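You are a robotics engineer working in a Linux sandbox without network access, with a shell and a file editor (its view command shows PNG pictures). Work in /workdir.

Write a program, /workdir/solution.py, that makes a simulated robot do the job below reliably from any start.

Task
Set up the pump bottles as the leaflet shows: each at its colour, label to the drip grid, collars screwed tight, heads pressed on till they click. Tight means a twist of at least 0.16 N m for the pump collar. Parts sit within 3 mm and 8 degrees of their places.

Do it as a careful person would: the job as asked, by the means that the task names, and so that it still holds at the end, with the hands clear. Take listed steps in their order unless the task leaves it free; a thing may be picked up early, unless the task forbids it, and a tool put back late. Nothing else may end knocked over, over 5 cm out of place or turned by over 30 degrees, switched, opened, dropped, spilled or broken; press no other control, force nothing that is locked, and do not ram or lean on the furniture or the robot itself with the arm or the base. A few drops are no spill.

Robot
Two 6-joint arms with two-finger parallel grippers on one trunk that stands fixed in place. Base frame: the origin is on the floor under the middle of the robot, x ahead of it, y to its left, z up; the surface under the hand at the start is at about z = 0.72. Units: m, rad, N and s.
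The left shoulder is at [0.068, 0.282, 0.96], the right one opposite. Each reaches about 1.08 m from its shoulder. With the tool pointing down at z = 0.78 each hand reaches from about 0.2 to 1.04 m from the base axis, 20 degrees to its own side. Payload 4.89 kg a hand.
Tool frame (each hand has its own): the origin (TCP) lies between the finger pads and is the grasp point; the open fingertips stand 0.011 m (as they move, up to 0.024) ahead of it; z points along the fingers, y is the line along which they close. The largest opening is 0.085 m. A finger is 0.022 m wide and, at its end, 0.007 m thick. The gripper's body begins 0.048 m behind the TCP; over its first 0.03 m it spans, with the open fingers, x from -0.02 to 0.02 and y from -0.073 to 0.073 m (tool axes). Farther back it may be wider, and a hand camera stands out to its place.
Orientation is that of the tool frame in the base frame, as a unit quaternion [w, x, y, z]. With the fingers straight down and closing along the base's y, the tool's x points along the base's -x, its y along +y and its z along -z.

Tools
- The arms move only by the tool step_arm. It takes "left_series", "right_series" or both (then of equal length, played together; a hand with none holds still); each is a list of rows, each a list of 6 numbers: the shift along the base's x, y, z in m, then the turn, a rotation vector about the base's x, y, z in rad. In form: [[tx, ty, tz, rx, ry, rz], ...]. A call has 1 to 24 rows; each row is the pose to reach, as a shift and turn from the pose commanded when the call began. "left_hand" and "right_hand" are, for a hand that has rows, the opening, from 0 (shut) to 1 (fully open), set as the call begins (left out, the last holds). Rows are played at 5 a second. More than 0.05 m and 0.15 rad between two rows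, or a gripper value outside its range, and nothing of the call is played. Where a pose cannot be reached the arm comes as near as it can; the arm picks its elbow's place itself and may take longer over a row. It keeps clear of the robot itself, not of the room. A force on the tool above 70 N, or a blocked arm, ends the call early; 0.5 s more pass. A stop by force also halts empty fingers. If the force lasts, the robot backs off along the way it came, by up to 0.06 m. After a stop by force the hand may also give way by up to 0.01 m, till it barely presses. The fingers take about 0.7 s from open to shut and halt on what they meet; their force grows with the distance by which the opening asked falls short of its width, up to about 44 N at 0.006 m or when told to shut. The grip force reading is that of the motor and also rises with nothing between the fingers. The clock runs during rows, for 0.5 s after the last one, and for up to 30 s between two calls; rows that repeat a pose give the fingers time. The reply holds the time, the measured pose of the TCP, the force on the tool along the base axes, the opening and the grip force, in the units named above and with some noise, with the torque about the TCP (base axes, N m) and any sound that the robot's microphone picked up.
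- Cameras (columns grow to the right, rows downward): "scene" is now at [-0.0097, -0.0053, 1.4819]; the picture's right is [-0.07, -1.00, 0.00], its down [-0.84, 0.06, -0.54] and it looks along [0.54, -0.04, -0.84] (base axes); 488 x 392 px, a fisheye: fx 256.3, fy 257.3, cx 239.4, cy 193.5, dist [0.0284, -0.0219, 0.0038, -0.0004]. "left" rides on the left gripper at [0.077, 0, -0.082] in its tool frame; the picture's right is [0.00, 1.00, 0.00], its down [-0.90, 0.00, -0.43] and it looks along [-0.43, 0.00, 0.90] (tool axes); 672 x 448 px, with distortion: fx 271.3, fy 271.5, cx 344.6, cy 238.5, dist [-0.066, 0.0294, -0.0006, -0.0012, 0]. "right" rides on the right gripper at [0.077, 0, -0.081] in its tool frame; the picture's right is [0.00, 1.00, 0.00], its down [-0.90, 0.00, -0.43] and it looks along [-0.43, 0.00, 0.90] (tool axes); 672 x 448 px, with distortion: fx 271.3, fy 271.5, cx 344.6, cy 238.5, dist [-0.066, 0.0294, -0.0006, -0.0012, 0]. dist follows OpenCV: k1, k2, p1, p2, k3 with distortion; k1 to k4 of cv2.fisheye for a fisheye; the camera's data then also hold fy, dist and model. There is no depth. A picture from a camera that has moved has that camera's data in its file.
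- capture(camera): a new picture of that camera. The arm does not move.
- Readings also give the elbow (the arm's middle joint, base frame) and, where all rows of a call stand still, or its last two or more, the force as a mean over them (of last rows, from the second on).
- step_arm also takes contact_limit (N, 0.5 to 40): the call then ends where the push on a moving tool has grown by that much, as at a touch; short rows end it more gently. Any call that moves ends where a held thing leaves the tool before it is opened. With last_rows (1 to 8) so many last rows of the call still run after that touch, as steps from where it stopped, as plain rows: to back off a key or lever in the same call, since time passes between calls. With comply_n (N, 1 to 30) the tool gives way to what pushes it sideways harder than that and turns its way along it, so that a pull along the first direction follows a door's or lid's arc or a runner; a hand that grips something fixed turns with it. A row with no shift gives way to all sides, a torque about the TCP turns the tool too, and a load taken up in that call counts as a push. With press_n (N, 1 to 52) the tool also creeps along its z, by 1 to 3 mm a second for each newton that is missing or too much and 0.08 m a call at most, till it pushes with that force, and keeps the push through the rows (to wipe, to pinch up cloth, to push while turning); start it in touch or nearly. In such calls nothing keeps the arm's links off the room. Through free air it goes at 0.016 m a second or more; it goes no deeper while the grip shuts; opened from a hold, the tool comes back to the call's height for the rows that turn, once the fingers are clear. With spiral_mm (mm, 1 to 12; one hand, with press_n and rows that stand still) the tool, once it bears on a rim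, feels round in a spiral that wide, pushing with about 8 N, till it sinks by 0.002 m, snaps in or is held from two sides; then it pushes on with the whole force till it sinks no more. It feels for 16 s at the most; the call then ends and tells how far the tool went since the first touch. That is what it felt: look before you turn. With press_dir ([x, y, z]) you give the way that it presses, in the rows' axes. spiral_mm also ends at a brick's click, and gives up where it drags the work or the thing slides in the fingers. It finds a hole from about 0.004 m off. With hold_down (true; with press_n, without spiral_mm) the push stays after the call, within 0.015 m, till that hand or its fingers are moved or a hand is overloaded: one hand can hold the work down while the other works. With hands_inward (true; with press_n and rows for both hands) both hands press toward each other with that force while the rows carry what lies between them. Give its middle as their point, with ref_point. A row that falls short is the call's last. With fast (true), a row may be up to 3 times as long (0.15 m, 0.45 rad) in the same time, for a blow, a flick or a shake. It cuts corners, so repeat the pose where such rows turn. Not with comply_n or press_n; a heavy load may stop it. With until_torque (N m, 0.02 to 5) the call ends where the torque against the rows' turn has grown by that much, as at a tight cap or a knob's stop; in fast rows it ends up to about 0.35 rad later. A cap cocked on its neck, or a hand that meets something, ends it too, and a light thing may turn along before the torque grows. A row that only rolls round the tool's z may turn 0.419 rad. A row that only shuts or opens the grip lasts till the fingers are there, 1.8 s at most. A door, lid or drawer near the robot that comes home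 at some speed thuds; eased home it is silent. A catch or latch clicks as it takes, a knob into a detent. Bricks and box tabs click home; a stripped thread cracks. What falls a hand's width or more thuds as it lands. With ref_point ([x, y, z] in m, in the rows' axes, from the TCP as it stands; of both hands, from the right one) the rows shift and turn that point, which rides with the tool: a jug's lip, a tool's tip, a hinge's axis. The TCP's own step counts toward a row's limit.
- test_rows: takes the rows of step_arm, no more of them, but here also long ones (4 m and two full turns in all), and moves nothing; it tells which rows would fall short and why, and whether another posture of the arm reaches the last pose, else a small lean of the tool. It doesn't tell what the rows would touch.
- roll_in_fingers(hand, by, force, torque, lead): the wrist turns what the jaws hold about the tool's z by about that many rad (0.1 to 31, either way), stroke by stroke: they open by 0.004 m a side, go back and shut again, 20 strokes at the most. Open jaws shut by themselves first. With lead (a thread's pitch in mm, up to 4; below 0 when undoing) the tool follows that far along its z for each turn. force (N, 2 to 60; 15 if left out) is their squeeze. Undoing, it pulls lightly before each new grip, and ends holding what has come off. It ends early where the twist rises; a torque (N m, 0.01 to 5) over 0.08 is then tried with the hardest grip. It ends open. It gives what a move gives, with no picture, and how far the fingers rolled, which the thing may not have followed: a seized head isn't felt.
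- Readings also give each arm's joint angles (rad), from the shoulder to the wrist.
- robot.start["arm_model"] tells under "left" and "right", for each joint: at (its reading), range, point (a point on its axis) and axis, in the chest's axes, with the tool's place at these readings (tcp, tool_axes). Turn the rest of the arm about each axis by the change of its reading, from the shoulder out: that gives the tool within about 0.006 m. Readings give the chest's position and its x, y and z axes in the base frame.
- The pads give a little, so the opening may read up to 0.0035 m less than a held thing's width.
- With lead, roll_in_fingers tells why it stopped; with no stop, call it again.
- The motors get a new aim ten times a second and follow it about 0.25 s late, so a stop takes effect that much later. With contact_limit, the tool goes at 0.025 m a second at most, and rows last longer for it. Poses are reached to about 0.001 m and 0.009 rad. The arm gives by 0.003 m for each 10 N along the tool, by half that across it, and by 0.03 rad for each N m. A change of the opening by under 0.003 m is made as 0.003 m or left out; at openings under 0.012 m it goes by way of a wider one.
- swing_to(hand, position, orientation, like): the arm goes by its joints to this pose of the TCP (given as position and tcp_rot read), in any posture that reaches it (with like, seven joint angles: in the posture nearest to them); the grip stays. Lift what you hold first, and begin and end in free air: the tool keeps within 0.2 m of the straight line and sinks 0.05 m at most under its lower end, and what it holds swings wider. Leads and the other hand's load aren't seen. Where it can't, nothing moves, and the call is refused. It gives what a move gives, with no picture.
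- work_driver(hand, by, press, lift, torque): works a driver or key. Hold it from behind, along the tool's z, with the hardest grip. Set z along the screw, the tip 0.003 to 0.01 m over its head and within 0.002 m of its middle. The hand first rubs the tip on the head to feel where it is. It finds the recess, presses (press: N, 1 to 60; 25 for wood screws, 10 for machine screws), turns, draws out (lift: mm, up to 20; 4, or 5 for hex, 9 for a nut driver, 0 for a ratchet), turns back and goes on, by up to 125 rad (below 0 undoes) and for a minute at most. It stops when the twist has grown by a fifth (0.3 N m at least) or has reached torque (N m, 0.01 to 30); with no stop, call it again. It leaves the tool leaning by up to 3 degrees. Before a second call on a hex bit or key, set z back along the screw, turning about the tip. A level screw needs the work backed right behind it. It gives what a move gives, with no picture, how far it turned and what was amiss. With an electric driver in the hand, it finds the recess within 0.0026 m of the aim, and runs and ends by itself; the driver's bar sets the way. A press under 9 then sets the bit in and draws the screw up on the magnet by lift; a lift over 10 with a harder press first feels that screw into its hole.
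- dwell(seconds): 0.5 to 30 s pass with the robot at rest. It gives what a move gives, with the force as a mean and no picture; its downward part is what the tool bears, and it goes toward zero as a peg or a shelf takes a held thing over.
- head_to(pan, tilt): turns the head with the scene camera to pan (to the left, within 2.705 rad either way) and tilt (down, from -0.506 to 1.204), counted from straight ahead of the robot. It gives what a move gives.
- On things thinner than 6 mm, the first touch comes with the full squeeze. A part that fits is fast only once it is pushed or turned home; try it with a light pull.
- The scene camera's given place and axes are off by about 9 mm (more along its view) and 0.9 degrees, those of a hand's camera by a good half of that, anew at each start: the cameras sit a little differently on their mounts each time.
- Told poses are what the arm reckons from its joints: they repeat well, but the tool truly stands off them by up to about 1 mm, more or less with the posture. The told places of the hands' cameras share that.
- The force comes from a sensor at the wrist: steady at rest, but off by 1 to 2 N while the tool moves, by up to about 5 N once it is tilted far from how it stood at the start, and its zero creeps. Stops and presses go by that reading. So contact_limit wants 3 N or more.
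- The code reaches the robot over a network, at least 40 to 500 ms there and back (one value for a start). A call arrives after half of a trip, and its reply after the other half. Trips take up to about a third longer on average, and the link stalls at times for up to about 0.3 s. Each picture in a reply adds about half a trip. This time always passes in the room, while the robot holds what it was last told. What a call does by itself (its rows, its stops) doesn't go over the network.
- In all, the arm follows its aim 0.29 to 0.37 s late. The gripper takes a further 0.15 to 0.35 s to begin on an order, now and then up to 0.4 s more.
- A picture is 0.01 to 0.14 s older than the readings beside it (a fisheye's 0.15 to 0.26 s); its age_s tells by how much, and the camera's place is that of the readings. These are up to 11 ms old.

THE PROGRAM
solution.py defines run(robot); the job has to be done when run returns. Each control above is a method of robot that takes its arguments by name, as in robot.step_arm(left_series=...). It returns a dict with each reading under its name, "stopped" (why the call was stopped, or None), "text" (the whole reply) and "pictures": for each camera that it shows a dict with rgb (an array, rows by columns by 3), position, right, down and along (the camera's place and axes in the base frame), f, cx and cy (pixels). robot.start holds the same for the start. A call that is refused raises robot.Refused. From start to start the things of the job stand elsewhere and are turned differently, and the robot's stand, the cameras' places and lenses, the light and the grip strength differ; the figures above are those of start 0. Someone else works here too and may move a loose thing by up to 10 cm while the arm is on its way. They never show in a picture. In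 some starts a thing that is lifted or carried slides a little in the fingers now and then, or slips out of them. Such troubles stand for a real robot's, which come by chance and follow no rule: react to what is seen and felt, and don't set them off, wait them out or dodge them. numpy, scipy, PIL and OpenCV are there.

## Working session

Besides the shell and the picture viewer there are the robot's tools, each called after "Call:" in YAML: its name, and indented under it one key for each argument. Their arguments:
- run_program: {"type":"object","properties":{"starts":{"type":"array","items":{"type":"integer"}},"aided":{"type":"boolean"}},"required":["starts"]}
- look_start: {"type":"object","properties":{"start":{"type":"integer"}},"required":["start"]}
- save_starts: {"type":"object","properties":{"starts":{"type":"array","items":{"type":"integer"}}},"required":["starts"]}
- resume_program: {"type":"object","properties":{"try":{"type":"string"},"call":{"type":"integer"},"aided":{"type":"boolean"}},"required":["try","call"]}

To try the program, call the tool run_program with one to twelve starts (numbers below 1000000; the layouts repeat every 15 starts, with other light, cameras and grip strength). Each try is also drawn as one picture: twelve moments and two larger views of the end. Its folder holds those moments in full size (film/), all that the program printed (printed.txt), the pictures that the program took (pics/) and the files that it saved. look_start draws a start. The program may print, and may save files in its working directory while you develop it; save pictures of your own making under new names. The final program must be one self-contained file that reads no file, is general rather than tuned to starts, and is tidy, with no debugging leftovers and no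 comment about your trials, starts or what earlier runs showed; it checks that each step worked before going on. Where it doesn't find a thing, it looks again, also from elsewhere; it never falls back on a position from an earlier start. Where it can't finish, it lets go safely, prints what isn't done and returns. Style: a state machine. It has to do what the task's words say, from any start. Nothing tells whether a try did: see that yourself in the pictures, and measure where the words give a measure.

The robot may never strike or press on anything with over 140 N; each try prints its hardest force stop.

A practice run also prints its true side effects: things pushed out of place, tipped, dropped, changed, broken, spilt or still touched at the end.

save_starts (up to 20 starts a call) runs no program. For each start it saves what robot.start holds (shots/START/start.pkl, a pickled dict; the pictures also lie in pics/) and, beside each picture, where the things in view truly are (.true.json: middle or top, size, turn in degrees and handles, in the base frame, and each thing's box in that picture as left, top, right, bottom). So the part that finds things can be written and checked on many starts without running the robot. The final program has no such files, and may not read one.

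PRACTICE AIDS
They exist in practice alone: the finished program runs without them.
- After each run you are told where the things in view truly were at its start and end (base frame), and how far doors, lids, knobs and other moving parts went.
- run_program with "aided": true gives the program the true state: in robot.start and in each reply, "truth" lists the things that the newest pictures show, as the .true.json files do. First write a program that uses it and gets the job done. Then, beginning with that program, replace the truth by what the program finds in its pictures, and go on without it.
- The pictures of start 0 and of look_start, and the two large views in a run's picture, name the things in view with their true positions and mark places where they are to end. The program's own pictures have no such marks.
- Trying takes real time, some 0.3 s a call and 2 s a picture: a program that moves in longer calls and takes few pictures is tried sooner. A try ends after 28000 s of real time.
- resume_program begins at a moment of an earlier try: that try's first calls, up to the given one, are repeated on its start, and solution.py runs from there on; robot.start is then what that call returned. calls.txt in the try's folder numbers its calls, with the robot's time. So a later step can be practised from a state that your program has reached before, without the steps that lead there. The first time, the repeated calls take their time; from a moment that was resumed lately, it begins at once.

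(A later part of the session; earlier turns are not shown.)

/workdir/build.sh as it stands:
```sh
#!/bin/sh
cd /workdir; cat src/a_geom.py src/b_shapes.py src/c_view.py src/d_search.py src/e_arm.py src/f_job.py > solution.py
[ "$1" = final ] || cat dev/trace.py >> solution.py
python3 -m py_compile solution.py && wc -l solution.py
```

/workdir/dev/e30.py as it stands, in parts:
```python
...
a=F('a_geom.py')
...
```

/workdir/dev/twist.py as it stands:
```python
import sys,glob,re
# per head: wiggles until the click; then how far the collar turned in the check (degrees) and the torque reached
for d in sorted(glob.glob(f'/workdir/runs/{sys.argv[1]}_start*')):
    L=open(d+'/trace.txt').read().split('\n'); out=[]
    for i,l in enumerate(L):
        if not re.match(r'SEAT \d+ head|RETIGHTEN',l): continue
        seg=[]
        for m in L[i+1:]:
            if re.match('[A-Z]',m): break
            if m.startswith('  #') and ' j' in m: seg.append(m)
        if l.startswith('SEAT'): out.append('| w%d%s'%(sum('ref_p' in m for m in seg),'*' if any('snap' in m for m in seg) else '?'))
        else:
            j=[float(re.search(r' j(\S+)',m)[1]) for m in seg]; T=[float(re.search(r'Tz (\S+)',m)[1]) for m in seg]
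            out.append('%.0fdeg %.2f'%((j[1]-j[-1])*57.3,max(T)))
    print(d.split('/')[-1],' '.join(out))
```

```bash
cd /workdir && cat dev/over.sh | head -20 && dev/over.sh 069 | cut -c1-260 && python3 dev/twist.py 069 | cut -c1-220
```

```text
#!/bin/sh
# retries and oddities of all tries of a run
cd /workdir/runs; for d in $1_start*; do echo "== $d: $(grep "^[A-Z_]* [2-9]\|^LOOK\|^RECOV\|^GIVE\|^SET_\|^ALIGN\|^PRESS\|DROPPED\|ABANDON" $d/trace.txt | grep -v "^VERIFY 2 collar\|^VERIFY 2 head" | sed 's/ bottle.*//; s/ in its frame//; s/ the / /' | tr '\n' ';' | cut -c1-${2:-400})"; done
== 069_start136: 
== 069_start137: RECOVER 1 purple;LOOK_AROUND 1 purple;CHOOSE 2 purple;APPROACH 2 purple;LOOK_AROUND 2 purple;CHOOSE 3 purple;APPROACH 3 purple;GRASP 2 purple;SET_DOWN 1 purple;CHOOSE 4 purple;APPROACH 4 purple;GRASP 3 purple;CARRY 2 purple;
== 069_start138: 
== 069_start139: SEAT 2 collar tight on purple;
== 069_start140: SEAT 2 collar tight on orange;LOOK_AROUND 1 head clicked onto purple;CHOOSE 2 head clicked onto purple;APPROACH 2 head clicked onto purple;
== 069_start141: APPROACH 2 collar tight on teal;APPROACH 3 collar tight on teal;GRASP 2 collar tight on teal;SET_DOWN 1 collar tight on teal;CHOOSE 2 collar tight on teal;APPROACH 4 collar tight on teal;GRASP 3 collar tight on teal;CARRY 2 collar tight on tea
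== 069_start142: ALIGN 1 head clicked onto orange;VERIFY 3 head clicked onto orange;RETIGHTEN 2 head clicked onto orange;VERIFY 4 head clicked onto orange;
== 069_start143: RECOVER 1 drip grid;LOOK_AROUND 1 drip grid;CHOOSE 2 drip grid;APPROACH 2 drip grid;GRASP 2 drip grid;CARRY 2 drip grid;
== 069_start144: APPROACH 2 drip grid;APPROACH 3 drip grid;GRASP 2 drip grid;
== 069_start145: RECOVER 1 orange;LOOK_AROUND 1 orange;CHOOSE 2 orange;APPROACH 2 orange;GRASP 2 orange;ALIGN 1 head clicked onto purple;VERIFY 3 head clicked onto purple;
== 069_start146: SEAT 2 collar tight on purple;
== 069_start147: 
069_start136 | w1* 3deg 0.30 | w3* 5deg 0.28 | w1* 5deg 0.32
069_start137 | w2* 3deg 0.35 | w2* 7deg 0.30 | w2* 11deg 0.31
069_start138 | w2* 12deg 0.32 | w2* 18deg 0.32 | w2* 3deg 0.31
069_start139 | w3* 3deg 0.33 | w1* 2deg 0.32 | w1* 8deg 0.33
069_start140 | w1* 2deg 0.29 | w2* 3deg 0.30 | w3* 3deg 0.32
069_start141 | w3* 4deg 0.35 | w1* 8deg 0.32 | w1* 3deg 0.31
069_start142 | w2* 19deg 0.32 | w3* 10deg 0.30 4deg 0.31 | w2* 3deg 0.31
069_start143 | w2* 4deg 0.35 | w3* 8deg 0.31 | w2* 10deg 0.30
069_start144 | w3* 5deg 0.27 | w3* 5deg 0.30 | w1* 5deg 0.30
069_start145 | w3* 3deg 0.31 | w3* 3deg 0.31 | w3* 2deg 0.27
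069_start146 | w2* 15deg 0.27 | w1* 15deg 0.29 | w1* 2deg 0.33
069_start147 | w2* 6deg 0.28 | w1* 10deg 0.28 | w2* 5deg 0.29
```

View /workdir/runs/069_start137/film.png

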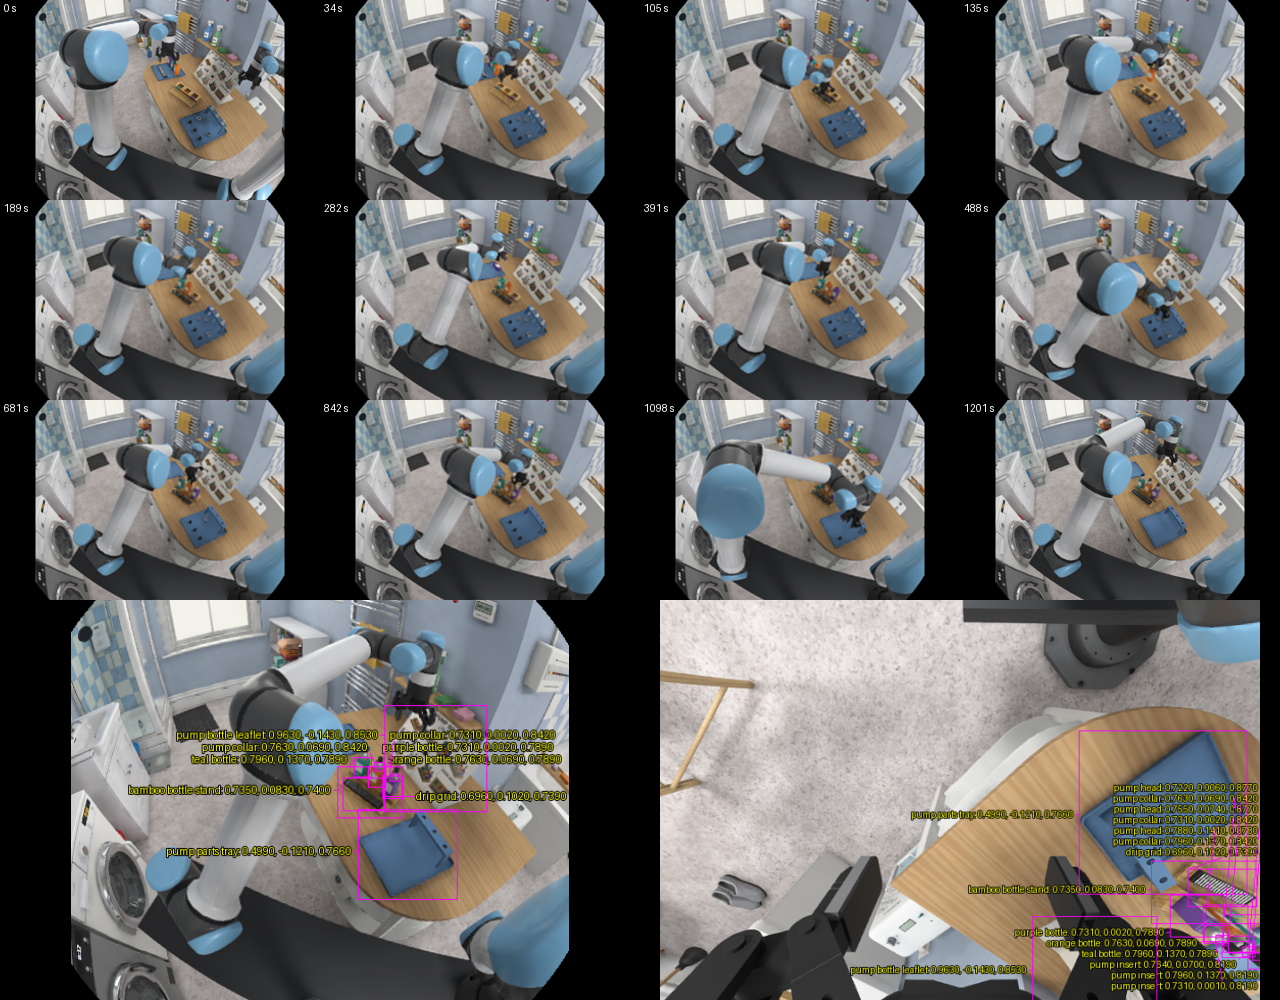

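```bash
cd /workdir && ./build.sh final && cp solution.py backup/final_070.py && python3 - <<'E'
import ast,re,collections
s=open('solution.py').read(); t=ast.parse(s)
words=collections.Counter(re.findall(r'[A-Za-z_]\w*',s))
names=set()
for n in ast.walk(t):
    if isinstance(n,(ast.FunctionDef,ast.ClassDef)): names.add(n.name)
    elif isinstance(n,ast.Name) and isinstance(n.ctx,ast.Store): names.add(n.id)
    elif isinstance(n,ast.arg): names.add(n.arg)
    elif isinstance(n,ast.alias): names.add(n.asname or n.name)
print('once:',sorted(x for x in names if words[x]==1 and x.upper() not in words))
for f in ast.walk(t):
    if isinstance(f,ast.FunctionDef):
        st={n.id for n in ast.walk(f) if isinstance(n,ast.Name) and isinstance(n.ctx,ast.Store)}|{a.arg for a in f.args.args}
        ld={n.id for n in ast.walk(f) if isinstance(n,ast.Name) and isinstance(n.ctx,ast.Load)}
        u=st-ld-{'_','self'}
        if u: print(f.name,u)
print('long:',[i+1 for i,l in enumerate(s.split('\n')) if len(l)>120])
E
grep -nE 'open\(|pickle|truth|trace|debug|TODO|time\.sleep|np\.load|imwrite|imread|print\(' solution.py; grep -niE '\b(trial|earlier run|start [0-9])' solution.py; cat src/c_view.py
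```

```text
2131 solution.py
once: ['__matmul__']
long: []
1557:                print(f"Interrupted in {state.name}: {trouble}")
1560:        print("Not done: " + "; ".join(undone) if undone else "The pump bottles are set up.")
1849:        print(f"No way to take the {hemmed.kind.name} where it is.")


# ----------------------------------------------------------------------------------------------
# Pictures, and fitting shapes to their edges
# ----------------------------------------------------------------------------------------------

def told_pose(picture):
    axes = np.column_stack([picture["right"], picture["down"], picture["along"]])
    return Pose(picture["position"], Rotation.from_matrix(axes).as_matrix())


class View:
    """A picture of a hand camera. The mount is the camera's true pose in its told pose."""

    def __init__(self, picture, mount, screens=()):
        self.rgb = np.asarray(picture["rgb"], np.float32)
        gain = np.clip(195 / max(np.percentile(self.rgb.mean(-1), 90), 1), 1, 3)
        self.smooth = cv2.GaussianBlur(self.rgb * np.float32(gain), (0, 0), 0.6)
        self.told = told_pose(picture)
        self.camera = self.told @ mount
        self.focal = np.array([picture["f"], picture["fy"]])
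        self.centre = np.array([picture["cx"], picture["cy"]])
        self.dist = np.array(picture["dist"], float)
        self.size = np.array(self.rgb.shape[1::-1])
        self.screens = list(screens)

    @property
    def mount(self):
        return self.told.inverse() @ self.camera

    @cached_property
    def features(self):
        """Maps of how teal, purple, orange, blue, colourless and dark the picture is."""
        level = np.log(self.smooth + 8)
        red, blue = level[..., 0] - level[..., 1], level[..., 2] - level[..., 1]
        maps = {"teal": ramp(-red - np.maximum(blue, 0), 0.18, 0.5),
                "purple": ramp(np.minimum(2 * red, blue), 0.12, 0.32),
                "orange": ramp(np.minimum(1.5 * red, -blue), 0.42, 0.58),
                "blue": ramp(np.minimum(-red, 1.3 * blue), 0.08, 0.18),
                "grey": 1 - ramp(np.hypot(red, blue), 0.1, 0.25),
                "dark": -level.mean(-1)}
        maps["vivid"] = np.max([maps[colour] for colour in COLOURS], axis=0)
        return maps

    def feature(self, name, points):
        return self.sample(self.project(points), self.features[name])

    def without(self, things):
        """This view with nothing counted as grey where these things or its own screens show."""
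        kept = np.ones(self.rgb.shape[:2], np.float32)
        for shape, pose in (*self.screens, *things):
            points = pose.at(shape.skin)
            points = points[self.inside(self.project(points), -20)]
            radii = self.focal[0] * shape.grain / np.linalg.norm(points - self.camera.p, axis=1)
            for pixel, radius in zip(np.rint(self.project(points)).astype(int).tolist(), radii):
                cv2.circle(kept, pixel, round(radius), 0, cv2.FILLED)
        view = copy(self)
        view.features = {**self.features, "grey": kept * self.features["grey"]}
        return view

    def patchiness(self, name, points, size):
        """How much a feature stands out at these points as a patch of about this size."""
        spread = size * self.focal[0] / (self.camera.p[2] - points[:, 2].mean())
        inner, outer = (cv2.GaussianBlur(self.features[name], (0, 0), share * spread) for share in (0.3, 1.0))
        pixels = self.project(points)
        return self.sample(pixels, inner - outer) * self.inside(pixels)

    def project(self, points, camera=None):
        local = (camera or self.camera).local(points)
        xy = np.clip(local[..., :2] / np.maximum(local[..., 2:], 1e-4), -3, 3)
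        x, y = xy[..., 0], xy[..., 1]
        k1, k2, p1, p2, k3 = self.dist
        r2 = x * x + y * y
        gain = 1 + r2 * (k1 + r2 * (k2 + r2 * k3))
        bent = np.stack([x * gain + 2 * p1 * x * y + p2 * (r2 + 2 * x * x),
                         y * gain + 2 * p2 * x * y + p1 * (r2 + 2 * y * y)], -1)
        return bent * self.focal + self.centre

    def inside(self, pixels, border=3):
        return np.all((pixels >= border) & (pixels <= self.size - 1 - border), axis=-1)

    def sample(self, pixels, image=None):
        image = self.smooth if image is None else image
        flat = np.asarray(pixels, np.float32).reshape(-1, 2)
        padded = np.resize(flat, (len(flat) // 1024 + 1, 1024, 2))
        values = cv2.remap(image, padded, None, cv2.INTER_LINEAR, borderMode=cv2.BORDER_REPLICATE)
        return values.reshape(-1, *image.shape[2:])[:len(flat)].reshape(*pixels.shape[:-1], *image.shape[2:])

    def sees(self, points, screens=()):
        """Which points lie in the picture with none of the known things before them."""
        seen = self.inside(self.project(points))
        for shape, pose in (*self.screens, *screens):
            seen &= ~shape.hides(pose.local(points), pose.local(self.camera.p), 1.2 * MM)
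        return seen

    def outline(self, shape, pose, screens=()):
        """The shape's visible edge points (own frame), their pixels and the edges' normals there."""
        points, tangents = shape.edges(pose.local(self.camera.p))
        keep = self.sees(pose.at(points), screens)
        points, tangents = points[keep], tangents[keep]
        pixels = self.project(pose.at(points))
        along = unit(self.project(pose.at(points + tangents * 1e-4)) - pixels)
        return points, pixels, along[:, ::-1] * (1, -1)

    def find_edges(self, pixels, normals, reach):
        """Offset of the best edge within reach of each pixel along its normal, and its strength."""
        offsets = np.arange(-reach - 1.5, reach + 1.6, 0.5)
        along = normals[:, ::-1] * (1, -1)
        line = pixels[:, None] + offsets[:, None] * normals[:, None]
        profile = sum(self.sample(line + side * along[:, None]) for side in (-1.2, 0, 1.2)) / 3
        slope = np.linalg.norm(profile[:, 2:] - profile[:, :-2], axis=-1)
        before, here, after = slope[:, :-2], slope[:, 1:-1], slope[:, 2:]
        offsets = offsets[2:-2]
        worth = np.where((here >= before) & (here > after), np.sqrt(here), 0) * np.exp(-0.7 * (offsets / reach) ** 2)
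        best = np.arange(len(pixels)), worth.argmax(1)
        curve = np.minimum(before[best] - 2 * here[best] + after[best], -1e-6)
        found = offsets[best[1]] + 0.25 * (before[best] - after[best]) / curve
        strength = np.where(worth[best] > 0, here[best], 0)
        return np.where(strength > 0, found, 0), strength


@dataclass
class Fit:
    """Outcome of a fit: the pose, how many edge points were expected and the share that was found."""
    pose: Pose
    count: int
    support: float

    @property
    def evidence(self):
        return self.count * (self.support - 0.35)


def fit_shape(shape, pose, views, freedoms, reaches=(5, 3, 2, 1.5), screens=(), mount_spread=None):
    """Move a shape within its freedoms until its edges lie on those of the pictures.

    With mount_spread the camera's mount is fitted along with it and the views are updated.
    """
    freedoms = np.array(freedoms)
    n = len(freedoms)
    amounts = np.zeros(n + (0 if mount_spread is None else 6))
    first_mount = views[0].mount

    def poses(x):
        if mount_spread is None:
            return pose.twisted(x[:n] @ freedoms), first_mount
        change = x[n:] * mount_spread
        return pose.twisted(x[:n] @ freedoms), first_mount @ Pose(change[:3], turn(change[3:]))

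    def misses(x, matches):
        placed, mount = poses(x)
        return np.concatenate([np.sum((view.project(placed.at(points), view.told @ mount) - found) * normals, 1)
                               for view, points, normals, found in matches])

    for reach in reaches:
        matches, strengths = [], []
        for view in views:
            points, pixels, normals = view.outline(shape, poses(amounts)[0], screens)
            if len(points):
                offsets, strength = view.find_edges(pixels, normals, reach)
                matches.append((view, points, normals, pixels + offsets[:, None] * normals))
                strengths.append(strength)
        if not matches:
            return Fit(pose, 0, 0.0)
        strength = np.concatenate(strengths)
        trust = np.clip((strength - 3) / 20, 0, 1)
        miss = misses(amounts, matches)
        slopes = np.column_stack([(misses(amounts + 1e-3 * e, matches) - miss) / 1e-3 for e in np.eye(len(amounts))])
        step = np.zeros(len(amounts))
        for scale in reach * np.array([0.8, 0.6, 0.4, 0.3, 0.25, 0.25]):
            weights = trust / (1 + ((miss + slopes @ step) / scale) ** 2) ** 2
            weighted = slopes.T * weights
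            step = -np.linalg.solve(weighted @ slopes + np.eye(len(step)), weighted @ miss + amounts)
        amounts = amounts + step
        if mount_spread is not None:
            for view in views:
                view.camera = view.told @ poses(amounts)[1]
    found = (np.abs(misses(amounts, matches)) < 0.8) & (strength > 7)
    return Fit(poses(amounts)[0], len(found), found.mean())
```

Call:
run_program:
  starts: [148,149,150,151,152,153,154,155,156,157,158,159]

```text
start 148: the program ran to its end; ended at 979 s after 452 calls; force stops 0; side effects: none; picture: runs/070_start148/film.png
truly, at the start (base frame, m): bamboo bottle stand middle [0.71, 0.115, 0.74], turned -115.0 degrees; teal bottle middle [0.975, 0.304, 0.781], turned -135.0 degrees; pump insert middle [0.568, -0.101, 0.786], turned -135.0 degrees; orange bottle middle [0.924, 0.253, 0.781], turned -135.0 degrees; pump insert middle [0.522, -0.147, 0.786], turned -135.0 degrees; purple bottle middle [1.026, 0.356, 0.781], turned -135.0 degrees; pump insert middle [0.476, -0.193, 0.786], turned -135.0 degrees; drip grid middle [0.889, 0.389, 0.731], turned -135.0 degrees; pump collar middle [0.506, -0.035, 0.732], turned -135.0 degrees; pump head middle [0.45, 0.021, 0.733], turned -135.0 degrees; pump collar middle [0.458, -0.083, 0.732], turned -135.0 degrees; pump head middle [0.402, -0.027, 0.733], turned -135.0 degrees; pump collar middle [0.41, -0.132, 0.732], turned -135.0 degrees; pump head middle [0.354, -0.075, 0.733], turned -135.0 degrees; pump parts tray middle [0.462, -0.087, 0.766], turned -135.0 degrees; pump bottle leaflet middle [0.884, -0.097, 0.853], turned -130.0 degrees
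truly, at the end (base frame, m): bamboo bottle stand middle [0.711, 0.115, 0.74], turned -115.0 degrees; teal bottle middle [0.771, 0.17, 0.789], turned -117.0 degrees; pump insert middle [0.771, 0.169, 0.819], turned -135.0 degrees; orange bottle middle [0.74, 0.102, 0.789], turned -116.0 degrees; pump insert middle [0.74, 0.101, 0.819], turned -119.0 degrees; purple bottle middle [0.708, 0.034, 0.789], turned -116.0 degrees; pump insert middle [0.708, 0.034, 0.819], turned -87.0 degrees; drip grid middle [0.672, 0.133, 0.739], turned -115.0 degrees; pump collar middle [0.771, 0.17, 0.842], turned -139.0 degrees; pump head middle [0.763, 0.174, 0.877], turned -117.0 degrees; pump collar middle [0.74, 0.102, 0.842], turned -126.0 degrees; pump head middle [0.731, 0.106, 0.877], turned -117.0 degrees; pump collar middle [0.708, 0.034, 0.842], turned -125.0 degrees; pump head middle [0.699, 0.038, 0.878], turned -117.0 degrees; pump bottle leaflet middle [0.884, -0.097, 0.853], turned -130.0 degrees; pump parts tray middle [0.462, -0.087, 0.766], turned -135.0 degrees
The pump bottles are set up.

start 149: the program ran to its end; ended at 1044 s after 449 calls; force stops 0; side effects: none; picture: runs/070_start149/film.png
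truly, at the start (base frame, m): bamboo bottle stand middle [0.71, 0.143, 0.74], turned -101.0 degrees; teal bottle middle [0.989, 0.324, 0.781], turned -138.0 degrees; pump insert middle [0.568, -0.101, 0.786], turned -135.0 degrees; orange bottle middle [0.935, 0.275, 0.781], turned -138.0 degrees; pump insert middle [0.522, -0.147, 0.786], turned -135.0 degrees; purple bottle middle [1.044, 0.372, 0.781], turned -138.0 degrees; pump insert middle [0.476, -0.193, 0.786], turned -135.0 degrees; drip grid middle [0.91, 0.414, 0.731], turned -138.0 degrees; pump collar middle [0.506, -0.035, 0.732], turned -135.0 degrees; pump head middle [0.45, 0.021, 0.733], turned -135.0 degrees; pump collar middle [0.476, -0.115, 0.732], turned 90.0 degrees; pump head middle [0.402, -0.027, 0.733], turned -135.0 degrees; pump collar middle [0.41, -0.132, 0.732], turned -135.0 degrees; pump head middle [0.354, -0.075, 0.733], turned -135.0 degrees; pump parts tray middle [0.462, -0.087, 0.766], turned -135.0 degrees; empty bottle tray middle [0.95, 0.369, 0.728], turned -138.0 degrees
truly, at the end (base frame, m): bamboo bottle stand middle [0.711, 0.143, 0.74], turned -101.0 degrees; teal bottle middle [0.756, 0.21, 0.789], turned -103.0 degrees; pump insert middle [0.757, 0.211, 0.819], turned -135.0 degrees; orange bottle middle [0.742, 0.137, 0.789], turned -103.0 degrees; pump insert middle [0.742, 0.137, 0.819], turned -104.0 degrees; purple bottle middle [0.728, 0.063, 0.789], turned -103.0 degrees; pump insert middle [0.727, 0.063, 0.819], turned -104.0 degrees; drip grid middle [0.669, 0.152, 0.739], turned -101.0 degrees; pump collar middle [0.756, 0.21, 0.842], turned -124.0 degrees; pump head middle [0.747, 0.213, 0.877], turned -103.0 degrees; pump collar middle [0.728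, 0.063, 0.842], turned 113.0 degrees; pump head middle [0.733, 0.139, 0.877], turned -103.0 degrees; pump collar middle [0.742, 0.137, 0.842], turned -112.0 degrees; pump head middle [0.718, 0.065, 0.877], turned -103.0 degrees; pump bottle leaflet middle [0.895, -0.114, 0.853], turned -132.0 degrees; tile sponge middle [1.068, -0.205, 0.997]
The pump bottles are set up.

start 150: the program ran to its end; ended at 974 s after 436 calls; force stops 0; side effects: none; picture: runs/070_start150/film.png
truly, at the start (base frame, m): bamboo bottle stand middle [0.717, 0.12, 0.74], turned -105.0 degrees; teal bottle middle [1.03, 0.301, 0.781], turned -129.0 degrees; pump insert middle [0.604, -0.129, 0.786], turned -134.0 degrees; orange bottle middle [0.984, 0.244, 0.781], turned -129.0 degrees; pump insert middle [0.559, -0.176, 0.786], turned -134.0 degrees; purple bottle middle [1.075, 0.357, 0.781], turned -129.0 degrees; pump insert middle [0.513, -0.222, 0.786], turned -134.0 degrees; drip grid middle [0.936, 0.376, 0.731], turned -129.0 degrees; pump collar middle [0.542, -0.064, 0.732], turned -134.0 degrees; pump head middle [0.485, -0.009, 0.733], turned -134.0 degrees; pump collar middle [0.509, -0.116, 0.732], turned 106.0 degrees; pump head middle [0.437, -0.057, 0.733], turned -134.0 degrees; pump collar middle [0.447, -0.162, 0.732], turned -134.0 degrees; pump head middle [0.39, -0.106, 0.733], turned -134.0 degrees; pump parts tray middle [0.498, -0.116, 0.766], turned -134.0 degrees
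truly, at the end (base frame, m): bamboo bottle stand middle [0.717, 0.12, 0.74], turned -105.0 degrees; teal bottle middle [0.768, 0.184, 0.789], turned -107.0 degrees; pump insert middle [0.768, 0.184, 0.819], turned -122.0 degrees; orange bottle middle [0.748, 0.112, 0.789], turned -107.0 degrees; pump insert middle [0.747, 0.111, 0.819], turned -107.0 degrees; purple bottle middle [0.728, 0.04, 0.789], turned -107.0 degrees; pump insert middle [0.727, 0.039, 0.819], turned -105.0 degrees; drip grid middle [0.675, 0.132, 0.739], turned -105.0 degrees; pump collar middle [0.768, 0.184, 0.842], turned -129.0 degrees; pump head middle [0.758, 0.187, 0.877], turned -107.0 degrees; pump collar middle [0.728, 0.04, 0.842], turned 136.0 degrees; pump head middle [0.738, 0.114, 0.877], turned -107.0 degrees; pump collar middle [0.748, 0.112, 0.842], turned -114.0 degrees; pump head middle [0.718, 0.042, 0.877], turned -107.0 degrees; pump bottle leaflet middle [0.92, -0.138, 0.853], turned -135.0 degrees; pump parts tray middle [0.498, -0.116, 0.766], turned -134.0 degrees
The pump bottles are set up.

start 151: the program ran to its end; ended at 1044 s after 462 calls; force stops 0; side effects: none; picture: runs/070_start151/film.png
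truly, at the start (base frame, m): bamboo bottle stand middle [0.684, 0.075, 0.74], turned -117.0 degrees; teal bottle middle [0.966, 0.251, 0.781], turned -134.0 degrees; pump insert middle [0.603, -0.136, 0.786], turned -135.0 degrees; orange bottle middle [0.916, 0.199, 0.781], turned -134.0 degrees; pump insert middle [0.557, -0.182, 0.786], turned -135.0 degrees; purple bottle middle [1.016, 0.304, 0.781], turned -134.0 degrees; pump insert middle [0.511, -0.228, 0.786], turned -135.0 degrees; drip grid middle [0.905, 0.334, 0.731], turned 44.0 degrees; pump collar middle [0.542, -0.071, 0.732], turned -135.0 degrees; pump head middle [0.485, -0.014, 0.733], turned -135.0 degrees; pump collar middle [0.494, -0.119, 0.732], turned -135.0 degrees; pump head middle [0.437, -0.062, 0.733], turned -135.0 degrees; pump collar middle [0.445, -0.167, 0.732], turned -135.0 degrees; pump head middle [0.389, -0.111, 0.733], turned -135.0 degrees; pump parts tray middle [0.497, -0.122, 0.766], turned -135.0 degrees; empty bottle tray middle [0.922, 0.293, 0.728], turned -134.0 degrees
truly, at the end (base frame, m): bamboo bottle stand middle [0.684, 0.075, 0.74], turned -117.0 degrees; teal bottle middle [0.747, 0.127, 0.789], turned -119.0 degrees; pump insert middle [0.747, 0.126, 0.819], turned -136.0 degrees; orange bottle middle [0.713, 0.06, 0.789], turned -119.0 degrees; pump insert middle [0.712, 0.06, 0.819], turned -121.0 degrees; purple bottle middle [0.678, -0.006, 0.789], turned -119.0 degrees; pump insert middle [0.678, -0.007, 0.819], turned -122.0 degrees; drip grid middle [0.647, 0.095, 0.739], turned 63.0 degrees; pump collar middle [0.747, 0.127, 0.842], turned -141.0 degrees; pump head middle [0.739, 0.131, 0.877], turned -119.0 degrees; pump collar middle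 [0.713, 0.06, 0.842], turned -127.0 degrees; pump head middle [0.704, 0.064, 0.877], turned -119.0 degrees; pump collar middle [0.678, -0.006, 0.842], turned -128.0 degrees; pump head middle [0.67, -0.002, 0.877], turned -120.0 degrees; pump parts tray middle [0.497, -0.122, 0.766], turned -135.0 degrees; pump bottle leaflet middle [0.954, -0.131, 0.853], turned -128.0 degrees
The pump bottles are set up.

start 152: the program ran to its end; ended at 735 s after 189 calls; force stops 0; side effects: none; picture: runs/070_start152/film.png
truly, at the start (base frame, m): bamboo bottle stand middle [0.734, 0.083, 0.74], turned -115.0 degrees; teal bottle middle [1.036, 0.274, 0.781], turned -139.0 degrees; pump insert middle [0.604, -0.139, 0.786], turned -137.0 degrees; orange bottle middle [0.981, 0.227, 0.781], turned -139.0 degrees; pump insert middle [0.556, -0.183, 0.786], turned -137.0 degrees; purple bottle middle [1.091, 0.322, 0.781], turned -139.0 degrees; pump insert middle [0.509, -0.228, 0.786], turned -137.0 degrees; drip grid middle [0.957, 0.365, 0.731], turned -139.0 degrees; pump collar middle [0.545, -0.071, 0.732], turned -137.0 degrees; pump head middle [0.491, -0.013, 0.733], turned -137.0 degrees; pump collar middle [0.557, -0.124, 0.732], turned 130.0 degrees; pump head middle [0.441, -0.059, 0.733], turned -137.0 degrees; pump collar middle [0.445, -0.164, 0.732], turned -137.0 degrees; pump head middle [0.391, -0.105, 0.733], turned -137.0 degrees; pump parts tray middle [0.499, -0.121, 0.766], turned -137.0 degrees; pump bottle leaflet middle [0.963, -0.143, 0.853], turned -138.0 degrees
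truly, at the end (base frame, m): bamboo bottle stand middle [0.734, 0.083, 0.74], turned -115.0 degrees; teal bottle middle [0.796, 0.137, 0.789], turned -116.0 degrees; pump insert middle [0.604, -0.139, 0.786], turned -137.0 degrees; orange bottle middle [0.764, 0.07, 0.789], turned -116.0 degrees; pump insert middle [0.556, -0.183, 0.786], turned -137.0 degrees; purple bottle middle [1.153, 0.437, 0.742], turned 137.0 degrees; pump insert middle [0.509, -0.228, 0.786], turned -137.0 degrees; drip grid middle [0.696, 0.102, 0.739], turned -116.0 degrees; pump collar middle [0.545, -0.071, 0.732], turned -137.0 degrees; pump head middle [0.491, -0.013, 0.733], turned -137.0 degrees; pump collar middle [0.557, -0.124, 0.732], turned 130.0 degrees; pump head middle [0.441, -0.059, 0.733], turned -137.0 degrees; pump collar middle [0.445, -0.164, 0.732], turned -137.0 degrees; pump head middle [0.391, -0.105, 0.733], turned -137.0 degrees; empty bottle tray middle [0.997, 0.32, 0.728], turned -139.0 degrees
Interrupted in GRASP: stopped in row 3 (left hand): the held thing left the tool; the commanded pose is now the measured one
No way to take the purple bottle where it is.
No way to take the purple bottle where it is.
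No way to take the purple bottle where it is.
No way to take the purple bottle where it is.
Not done: purple bottle at its tab; insert in the teal bottle; insert in the orange bottle; insert in the purple bottle; collar tight on the teal bottle; collar tight on the orange bottle; collar tight on the purple bottle; head clicked onto the teal bottle; head clicked onto the orange bottle; head clicked onto the purple bottle

start 153: the program ran to its end; ended at 966 s after 459 calls; force stops 0; side effects: none; picture: runs/070_start153/film.png
truly, at the start (base frame, m): bamboo bottle stand middle [0.767, 0.151, 0.74], turned -136.0 degrees; teal bottle middle [1.069, 0.352, 0.781], turned -134.0 degrees; pump insert middle [0.674, -0.062, 0.786], turned -132.0 degrees; orange bottle middle [1.018, 0.3, 0.781], turned -134.0 degrees; pump insert middle [0.631, -0.11, 0.786], turned -132.0 degrees; purple bottle middle [1.119, 0.405, 0.781], turned -134.0 degrees; pump insert middle [0.588, -0.159, 0.786], turned -132.0 degrees; drip grid middle [0.983, 0.436, 0.731], turned -134.0 degrees; pump collar middle [0.609, 0.001, 0.732], turned -132.0 degrees; pump head middle [0.55, 0.053, 0.733], turned -132.0 degrees; pump collar middle [0.565, -0.029, 0.732], turned -21.0 degrees; pump head middle [0.504, 0.003, 0.733], turned -132.0 degrees; pump collar middle [0.519, -0.101, 0.732], turned -132.0 degrees; pump head middle [0.459, -0.048, 0.733], turned -132.0 degrees; pump parts tray middle [0.568, -0.054, 0.766], turned -132.0 degrees
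truly, at the end (base frame, m): bamboo bottle stand middle [0.767, 0.151, 0.74], turned -136.0 degrees; teal bottle middle [0.843, 0.18, 0.789], turned -138.0 degrees; pump insert middle [0.789, 0.128, 0.819], turned -154.0 degrees; orange bottle middle [0.789, 0.128, 0.789], turned -137.0 degrees; pump insert middle [0.843, 0.18, 0.819], turned -150.0 degrees; purple bottle middle [0.735, 0.076, 0.789], turned -138.0 degrees; pump insert middle [0.734, 0.076, 0.819], turned -139.0 degrees; drip grid middle [0.737, 0.182, 0.739], turned 44.0 degrees; pump collar middle [0.789, 0.128, 0.842], turned -158.0 degrees; pump head middle [0.782, 0.136, 0.877], turned -138.0 degrees; pump collar middle [0.843, 0.18, 0.842], turned -62.0 degrees; pump head middle [0.837, 0.187, 0.877], turned -138.0 degrees; pump collar middle [0.735, 0.076, 0.842], turned -143.0 degrees; pump head middle [0.728, 0.083, 0.877], turned -138.0 degrees; pump parts tray middle [0.568, -0.054, 0.766], turned -132.0 degrees; pump bottle leaflet middle [1.042, -0.012, 0.853], turned -127.0 degrees
The pump bottles are set up.

start 154: the program ran to its end; ended at 1049 s after 473 calls; force stops 0; side effects: none; picture: runs/070_start154/film.png
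truly, at the start (base frame, m): bamboo bottle stand middle [0.706, 0.196, 0.74], turned -118.0 degrees; teal bottle middle [0.953, 0.365, 0.781], turned -130.0 degrees; pump insert middle [0.565, -0.035, 0.786], turned -137.0 degrees; orange bottle middle [0.907, 0.309, 0.781], turned -130.0 degrees; pump insert middle [0.517, -0.079, 0.786], turned -137.0 degrees; purple bottle middle [1.0, 0.42, 0.781], turned -130.0 degrees; pump insert middle [0.47, -0.123, 0.786], turned -137.0 degrees; drip grid middle [0.862, 0.442, 0.731], turned -130.0 degrees; pump collar middle [0.506, 0.034, 0.732], turned -137.0 degrees; pump head middle [0.452, 0.092, 0.733], turned -137.0 degrees; pump collar middle [0.456, -0.013, 0.732], turned -137.0 degrees; pump head middle [0.402, 0.046, 0.733], turned -137.0 degrees; pump collar middle [0.406, -0.059, 0.732], turned -137.0 degrees; pump head middle [0.352, 0.0, 0.733], turned -137.0 degrees; pump parts tray middle [0.46, -0.016, 0.766], turned -137.0 degrees; pump bottle leaflet middle [0.868, -0.035, 0.853], turned -139.0 degrees
truly, at the end (base frame, m): bamboo bottle stand middle [0.706, 0.196, 0.74], turned -118.0 degrees; teal bottle middle [0.77, 0.247, 0.789], turned -120.0 degrees; pump insert middle [0.734, 0.181, 0.819], turned -138.0 degrees; orange bottle middle [0.734, 0.181, 0.789], turned -120.0 degrees; pump insert middle [0.77, 0.247, 0.819], turned -137.0 degrees; purple bottle middle [0.699, 0.115, 0.789], turned -120.0 degrees; pump insert middle [0.699, 0.115, 0.819], turned -119.0 degrees; drip grid middle [0.668, 0.216, 0.739], turned -118.0 degrees; pump collar middle [0.734, 0.181, 0.842], turned -146.0 degrees; pump head middle [0.726, 0.185, 0.877], turned -120.0 degrees; pump collar middle [0.77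, 0.247, 0.842], turned -143.0 degrees; pump head middle [0.761, 0.251, 0.877], turned -120.0 degrees; pump collar middle [0.699, 0.115, 0.842], turned -130.0 degrees; pump head middle [0.69, 0.12, 0.877], turned -120.0 degrees; pump bottle leaflet middle [0.868, -0.035, 0.853], turned -139.0 degrees; pump parts tray middle [0.46, -0.016, 0.766], turned -137.0 degrees
The pump bottles are set up.

start 155: the program ran to its end; ended at 1153 s after 470 calls; force stops 0; side effects: none; picture: runs/070_start155/film.png
truly, at the start (base frame, m): bamboo bottle stand middle [0.704, 0.101, 0.74], turned -143.0 degrees; teal bottle middle [0.963, 0.247, 0.781], turned -140.0 degrees; pump insert middle [0.599, -0.129, 0.786], turned -133.0 degrees; orange bottle middle [0.908, 0.2, 0.781], turned -140.0 degrees; pump insert middle [0.555, -0.177, 0.786], turned -133.0 degrees; purple bottle middle [1.019, 0.294, 0.781], turned -140.0 degrees; pump insert middle [0.51, -0.224, 0.786], turned -133.0 degrees; drip grid middle [0.902, 0.334, 0.731], turned -104.0 degrees; pump collar middle [0.534, -0.066, 0.732], turned -133.0 degrees; pump head middle [0.476, -0.012, 0.733], turned -133.0 degrees; pump collar middle [0.488, -0.116, 0.732], turned -133.0 degrees; pump head middle [0.43, -0.062, 0.733], turned -133.0 degrees; pump collar middle [0.442, -0.166, 0.732], turned -133.0 degrees; pump head middle [0.384, -0.112, 0.733], turned -133.0 degrees; pump parts tray middle [0.492, -0.119, 0.766], turned -133.0 degrees; empty bottle tray middle [0.924, 0.293, 0.728], turned -140.0 degrees
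truly, at the end (base frame, m): bamboo bottle stand middle [0.704, 0.101, 0.74], turned -143.0 degrees; teal bottle middle [0.783, 0.12, 0.789], turned -145.0 degrees; pump insert middle [0.783, 0.121, 0.819], turned -158.0 degrees; orange bottle middle [0.723, 0.076, 0.789], turned -145.0 degrees; pump insert middle [0.723, 0.076, 0.819], turned -145.0 degrees; purple bottle middle [0.663, 0.031, 0.789], turned -145.0 degrees; pump insert middle [0.663, 0.031, 0.819], turned -145.0 degrees; drip grid middle [0.679, 0.136, 0.739], turned 37.0 degrees; pump collar middle [0.783, 0.12, 0.842], turned -167.0 degrees; pump head middle [0.777, 0.129, 0.877], turned -147.0 degrees; pump collar middle [0.723, 0.076, 0.842], turned -149.0 degrees; pump head middle [0.718, 0.084, 0.877], turned -146.0 degrees; pump collar middle [0.663, 0.031, 0.842], turned -155.0 degrees; pump head middle [0.657, 0.039, 0.877], turned -146.0 degrees; pump parts tray middle [0.492, -0.119, 0.766], turned -133.0 degrees; pump bottle leaflet middle [0.963, -0.073, 0.853], turned -136.0 degrees
The pump bottles are set up.

start 156: the program ran to its end; ended at 937 s after 466 calls; force stops 0; side effects: none; picture: runs/070_start156/film.png
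truly, at the start (base frame, m): bamboo bottle stand middle [0.724, 0.122, 0.74], turned -122.0 degrees; teal bottle middle [0.976, 0.267, 0.781], turned -138.0 degrees; pump insert middle [0.6, -0.131, 0.786], turned -133.0 degrees; orange bottle middle [0.921, 0.219, 0.781], turned -138.0 degrees; pump insert middle [0.556, -0.179, 0.786], turned -133.0 degrees; purple bottle middle [1.03, 0.316, 0.781], turned -138.0 degrees; pump insert middle [0.512, -0.227, 0.786], turned -133.0 degrees; drip grid middle [0.896, 0.357, 0.731], turned -138.0 degrees; pump collar middle [0.536, -0.068, 0.732], turned -133.0 degrees; pump head middle [0.477, -0.014, 0.733], turned -133.0 degrees; pump collar middle [0.49, -0.118, 0.732], turned -133.0 degrees; pump head middle [0.431, -0.064, 0.733], turned -133.0 degrees; pump collar middle [0.444, -0.168, 0.732], turned -133.0 degrees; pump head middle [0.385, -0.115, 0.733], turned -133.0 degrees; pump parts tray middle [0.493, -0.122, 0.766], turned -133.0 degrees
truly, at the end (base frame, m): bamboo bottle stand middle [0.724, 0.122, 0.74], turned -122.0 degrees; teal bottle middle [0.791, 0.169, 0.789], turned -124.0 degrees; pump insert middle [0.791, 0.169, 0.819], turned -139.0 degrees; orange bottle middle [0.751, 0.105, 0.789], turned -123.0 degrees; pump insert middle [0.751, 0.105, 0.819], turned -109.0 degrees; purple bottle middle [0.711, 0.042, 0.789], turned -124.0 degrees; pump insert middle [0.711, 0.041, 0.819], turned -125.0 degrees; drip grid middle [0.688, 0.145, 0.739], turned -122.0 degrees; pump collar middle [0.791, 0.169, 0.842], turned -145.0 degrees; pump head middle [0.783, 0.174, 0.877], turned -125.0 degrees; pump collar middle [0.751, 0.105, 0.842], turned -128.0 degrees; pump head middle [0.742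, 0.11, 0.877], turned -122.0 degrees; pump collar middle [0.711, 0.042, 0.842], turned -129.0 degrees; pump head middle [0.703, 0.047, 0.877], turned -125.0 degrees; pump bottle leaflet middle [0.967, -0.129, 0.853], turned -132.0 degrees; pump parts tray middle [0.493, -0.122, 0.766], turned -133.0 degrees
The pump bottles are set up.

start 157: the program ran to its end; ended at 654 s after 232 calls; force stops 0; side effects: none; picture: runs/070_start157/film.png
truly, at the start (base frame, m): bamboo bottle stand middle [0.769, 0.066, 0.74], turned -127.0 degrees; teal bottle middle [1.027, 0.215, 0.781], turned -136.0 degrees; pump insert middle [0.64, -0.168, 0.786], turned -131.0 degrees; orange bottle middle [0.974, 0.164, 0.781], turned -136.0 degrees; pump insert middle [0.598, -0.217, 0.786], turned -131.0 degrees; purple bottle middle [1.079, 0.265, 0.781], turned -136.0 degrees; pump insert middle [0.555, -0.266, 0.786], turned -131.0 degrees; drip grid middle [0.943, 0.301, 0.731], turned -136.0 degrees; pump collar middle [0.575, -0.106, 0.732], turned -131.0 degrees; pump head middle [0.515, -0.054, 0.733], turned -131.0 degrees; pump collar middle [0.53, -0.157, 0.732], turned -131.0 degrees; pump head middle [0.47, -0.105, 0.733], turned -131.0 degrees; pump collar middle [0.485, -0.209, 0.732], turned -131.0 degrees; pump head middle [0.425, -0.156, 0.733], turned -131.0 degrees; pump parts tray middle [0.534, -0.161, 0.766], turned -131.0 degrees
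truly, at the end (base frame, m): bamboo bottle stand middle [0.769, 0.066, 0.74], turned -127.0 degrees; teal bottle middle [0.841, 0.107, 0.789], turned -127.0 degrees; pump insert middle [0.84, 0.107, 0.819], turned -127.0 degrees; orange bottle middle [0.795, 0.047, 0.789], turned -128.0 degrees; pump insert middle [0.795, 0.047, 0.819], turned -123.0 degrees; purple bottle middle [0.75, -0.013, 0.789], turned -127.0 degrees; pump insert middle [0.75, -0.012, 0.819], turned -123.0 degrees; drip grid middle [0.735, 0.093, 0.739], turned -127.0 degrees; pump collar middle [0.575, -0.106, 0.732], turned -135.0 degrees; pump head middle [0.515, -0.054, 0.733], turned -131.0 degrees; pump collar middle [0.53, -0.157, 0.732], turned -131.0 degrees; pump head middle [0.47, -0.105, 0.733], turned -131.0 degrees; pump collar middle [0.485, -0.209, 0.732], turned -131.0 degrees; pump head middle [0.425, -0.156, 0.733], turned -131.0 degrees; pump parts tray middle [0.534, -0.161, 0.766], turned -131.0 degrees
Not done: collar tight on the teal bottle; collar tight on the orange bottle; collar tight on the purple bottle; head clicked onto the teal bottle; head clicked onto the orange bottle; head clicked onto the purple bottle

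start 158: the program ran to its end; ended at 1396 s after 562 calls; force stops 0; side effects: none; picture: runs/070_start158/film.png
truly, at the start (base frame, m): bamboo bottle stand middle [0.669, 0.125, 0.74], turned -101.0 degrees; teal bottle middle [0.995, 0.269, 0.781], turned -129.0 degrees; pump insert middle [0.6, -0.138, 0.786], turned -137.0 degrees; orange bottle middle [0.949, 0.212, 0.781], turned -129.0 degrees; pump insert middle [0.552, -0.182, 0.786], turned -137.0 degrees; purple bottle middle [1.04, 0.326, 0.781], turned -129.0 degrees; pump insert middle [0.504, -0.227, 0.786], turned -137.0 degrees; drip grid middle [0.901, 0.344, 0.731], turned -129.0 degrees; pump collar middle [0.541, -0.07, 0.732], turned -137.0 degrees; pump head middle [0.486, -0.012, 0.733], turned -137.0 degrees; pump collar middle [0.514, -0.129, 0.732], turned -79.0 degrees; pump head middle [0.437, -0.058, 0.733], turned -137.0 degrees; pump collar middle [0.441, -0.163, 0.732], turned -137.0 degrees; pump head middle [0.387, -0.104, 0.733], turned -137.0 degrees; pump parts tray middle [0.494, -0.12, 0.766], turned -137.0 degrees; empty bottle tray middle [0.948, 0.307, 0.728], turned -129.0 degrees
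truly, at the end (base frame, m): bamboo bottle stand middle [0.669, 0.125, 0.74], turned -101.0 degrees; teal bottle middle [0.715, 0.192, 0.789], turned -103.0 degrees; pump insert middle [0.715, 0.192, 0.819], turned -115.0 degrees; orange bottle middle [0.7, 0.119, 0.789], turned -103.0 degrees; pump insert middle [0.7, 0.119, 0.819], turned -105.0 degrees; purple bottle middle [0.685, 0.045, 0.789], turned -103.0 degrees; pump insert middle [0.685, 0.046, 0.819], turned -106.0 degrees; drip grid middle [0.626, 0.134, 0.739], turned -102.0 degrees; pump collar middle [0.715, 0.192, 0.842], turned -128.0 degrees; pump head middle [0.706, 0.195, 0.878], turned -104.0 degrees; pump collar middle [0.685, 0.045, 0.842], turned -55.0 degrees; pump head middle [0.69, 0.121, 0.878], turned -103.0 degrees; pump collar middle [0.7, 0.119, 0.842], turned -126.0 degrees; pump head middle [0.676, 0.048, 0.877], turned -104.0 degrees; pump bottle leaflet middle [0.954, -0.081, 0.853], turned -131.0 degrees; pump parts tray middle [0.494, -0.12, 0.766], turned -137.0 degrees
Interrupted in CARRY: stopped in row 5 (left hand): the held thing left the tool; the commanded pose is now the measured one
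Interrupted in CARRY: stopped in row 5 (left hand): the held thing left the tool; the commanded pose is now the measured one
Interrupted in GRASP: stopped in row 2 (left hand): the held thing left the tool; the commanded pose is now the measured one
The pump bottles are set up.

start 159: the program ran to its end; ended at 971 s after 445 calls; force stops 0; side effects: none; picture: runs/070_start159/film.png
truly, at the start (base frame, m): bamboo bottle stand middle [0.733, 0.03, 0.74], turned -141.0 degrees; teal bottle middle [1.032, 0.231, 0.781], turned -138.0 degrees; pump insert middle [0.639, -0.172, 0.786], turned -135.0 degrees; orange bottle middle [0.978, 0.183, 0.781], turned -138.0 degrees; pump insert middle [0.593, -0.218, 0.786], turned -135.0 degrees; purple bottle middle [1.086, 0.28, 0.781], turned -138.0 degrees; pump insert middle [0.547, -0.264, 0.786], turned -135.0 degrees; drip grid middle [0.952, 0.321, 0.731], turned -138.0 degrees; pump collar middle [0.577, -0.106, 0.732], turned -135.0 degrees; pump head middle [0.521, -0.05, 0.733], turned -135.0 degrees; pump collar middle [0.529, -0.154, 0.732], turned -135.0 degrees; pump head middle [0.473, -0.098, 0.733], turned -135.0 degrees; pump collar middle [0.481, -0.202, 0.732], turned -135.0 degrees; pump head middle [0.425, -0.146, 0.733], turned -135.0 degrees; pump parts tray middle [0.532, -0.158, 0.766], turned -135.0 degrees
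truly, at the end (base frame, m): bamboo bottle stand middle [0.733, 0.03, 0.74], turned -141.0 degrees; teal bottle middle [0.811, 0.052, 0.789], turned -143.0 degrees; pump insert middle [0.812, 0.052, 0.819], turned -152.0 degrees; orange bottle middle [0.753, 0.005, 0.789], turned -142.0 degrees; pump insert middle [0.753, 0.005, 0.819], turned -144.0 degrees; purple bottle middle [0.695, -0.042, 0.789], turned -142.0 degrees; pump insert middle [0.695, -0.042, 0.819], turned -153.0 degrees; drip grid middle [0.706, 0.063, 0.739], turned -141.0 degrees; pump collar middle [0.811, 0.052, 0.842], turned -165.0 degrees; pump head middle [0.806, 0.06, 0.877], turned -142.0 degrees; pump collar middle [0.753, 0.005, 0.842], turned -151.0 degrees; pump head middle [0.747, 0.012, 0.877], turned -143.0 degrees; pump collar middle [0.695, -0.042, 0.842], turned -150.0 degrees; pump head middle [0.689, -0.034, 0.877], turned -143.0 degrees; pump parts tray middle [0.532, -0.158, 0.766], turned -135.0 degrees; pump bottle leaflet middle [0.994, -0.132, 0.853], turned -140.0 degrees
The pump bottles are set up.
```

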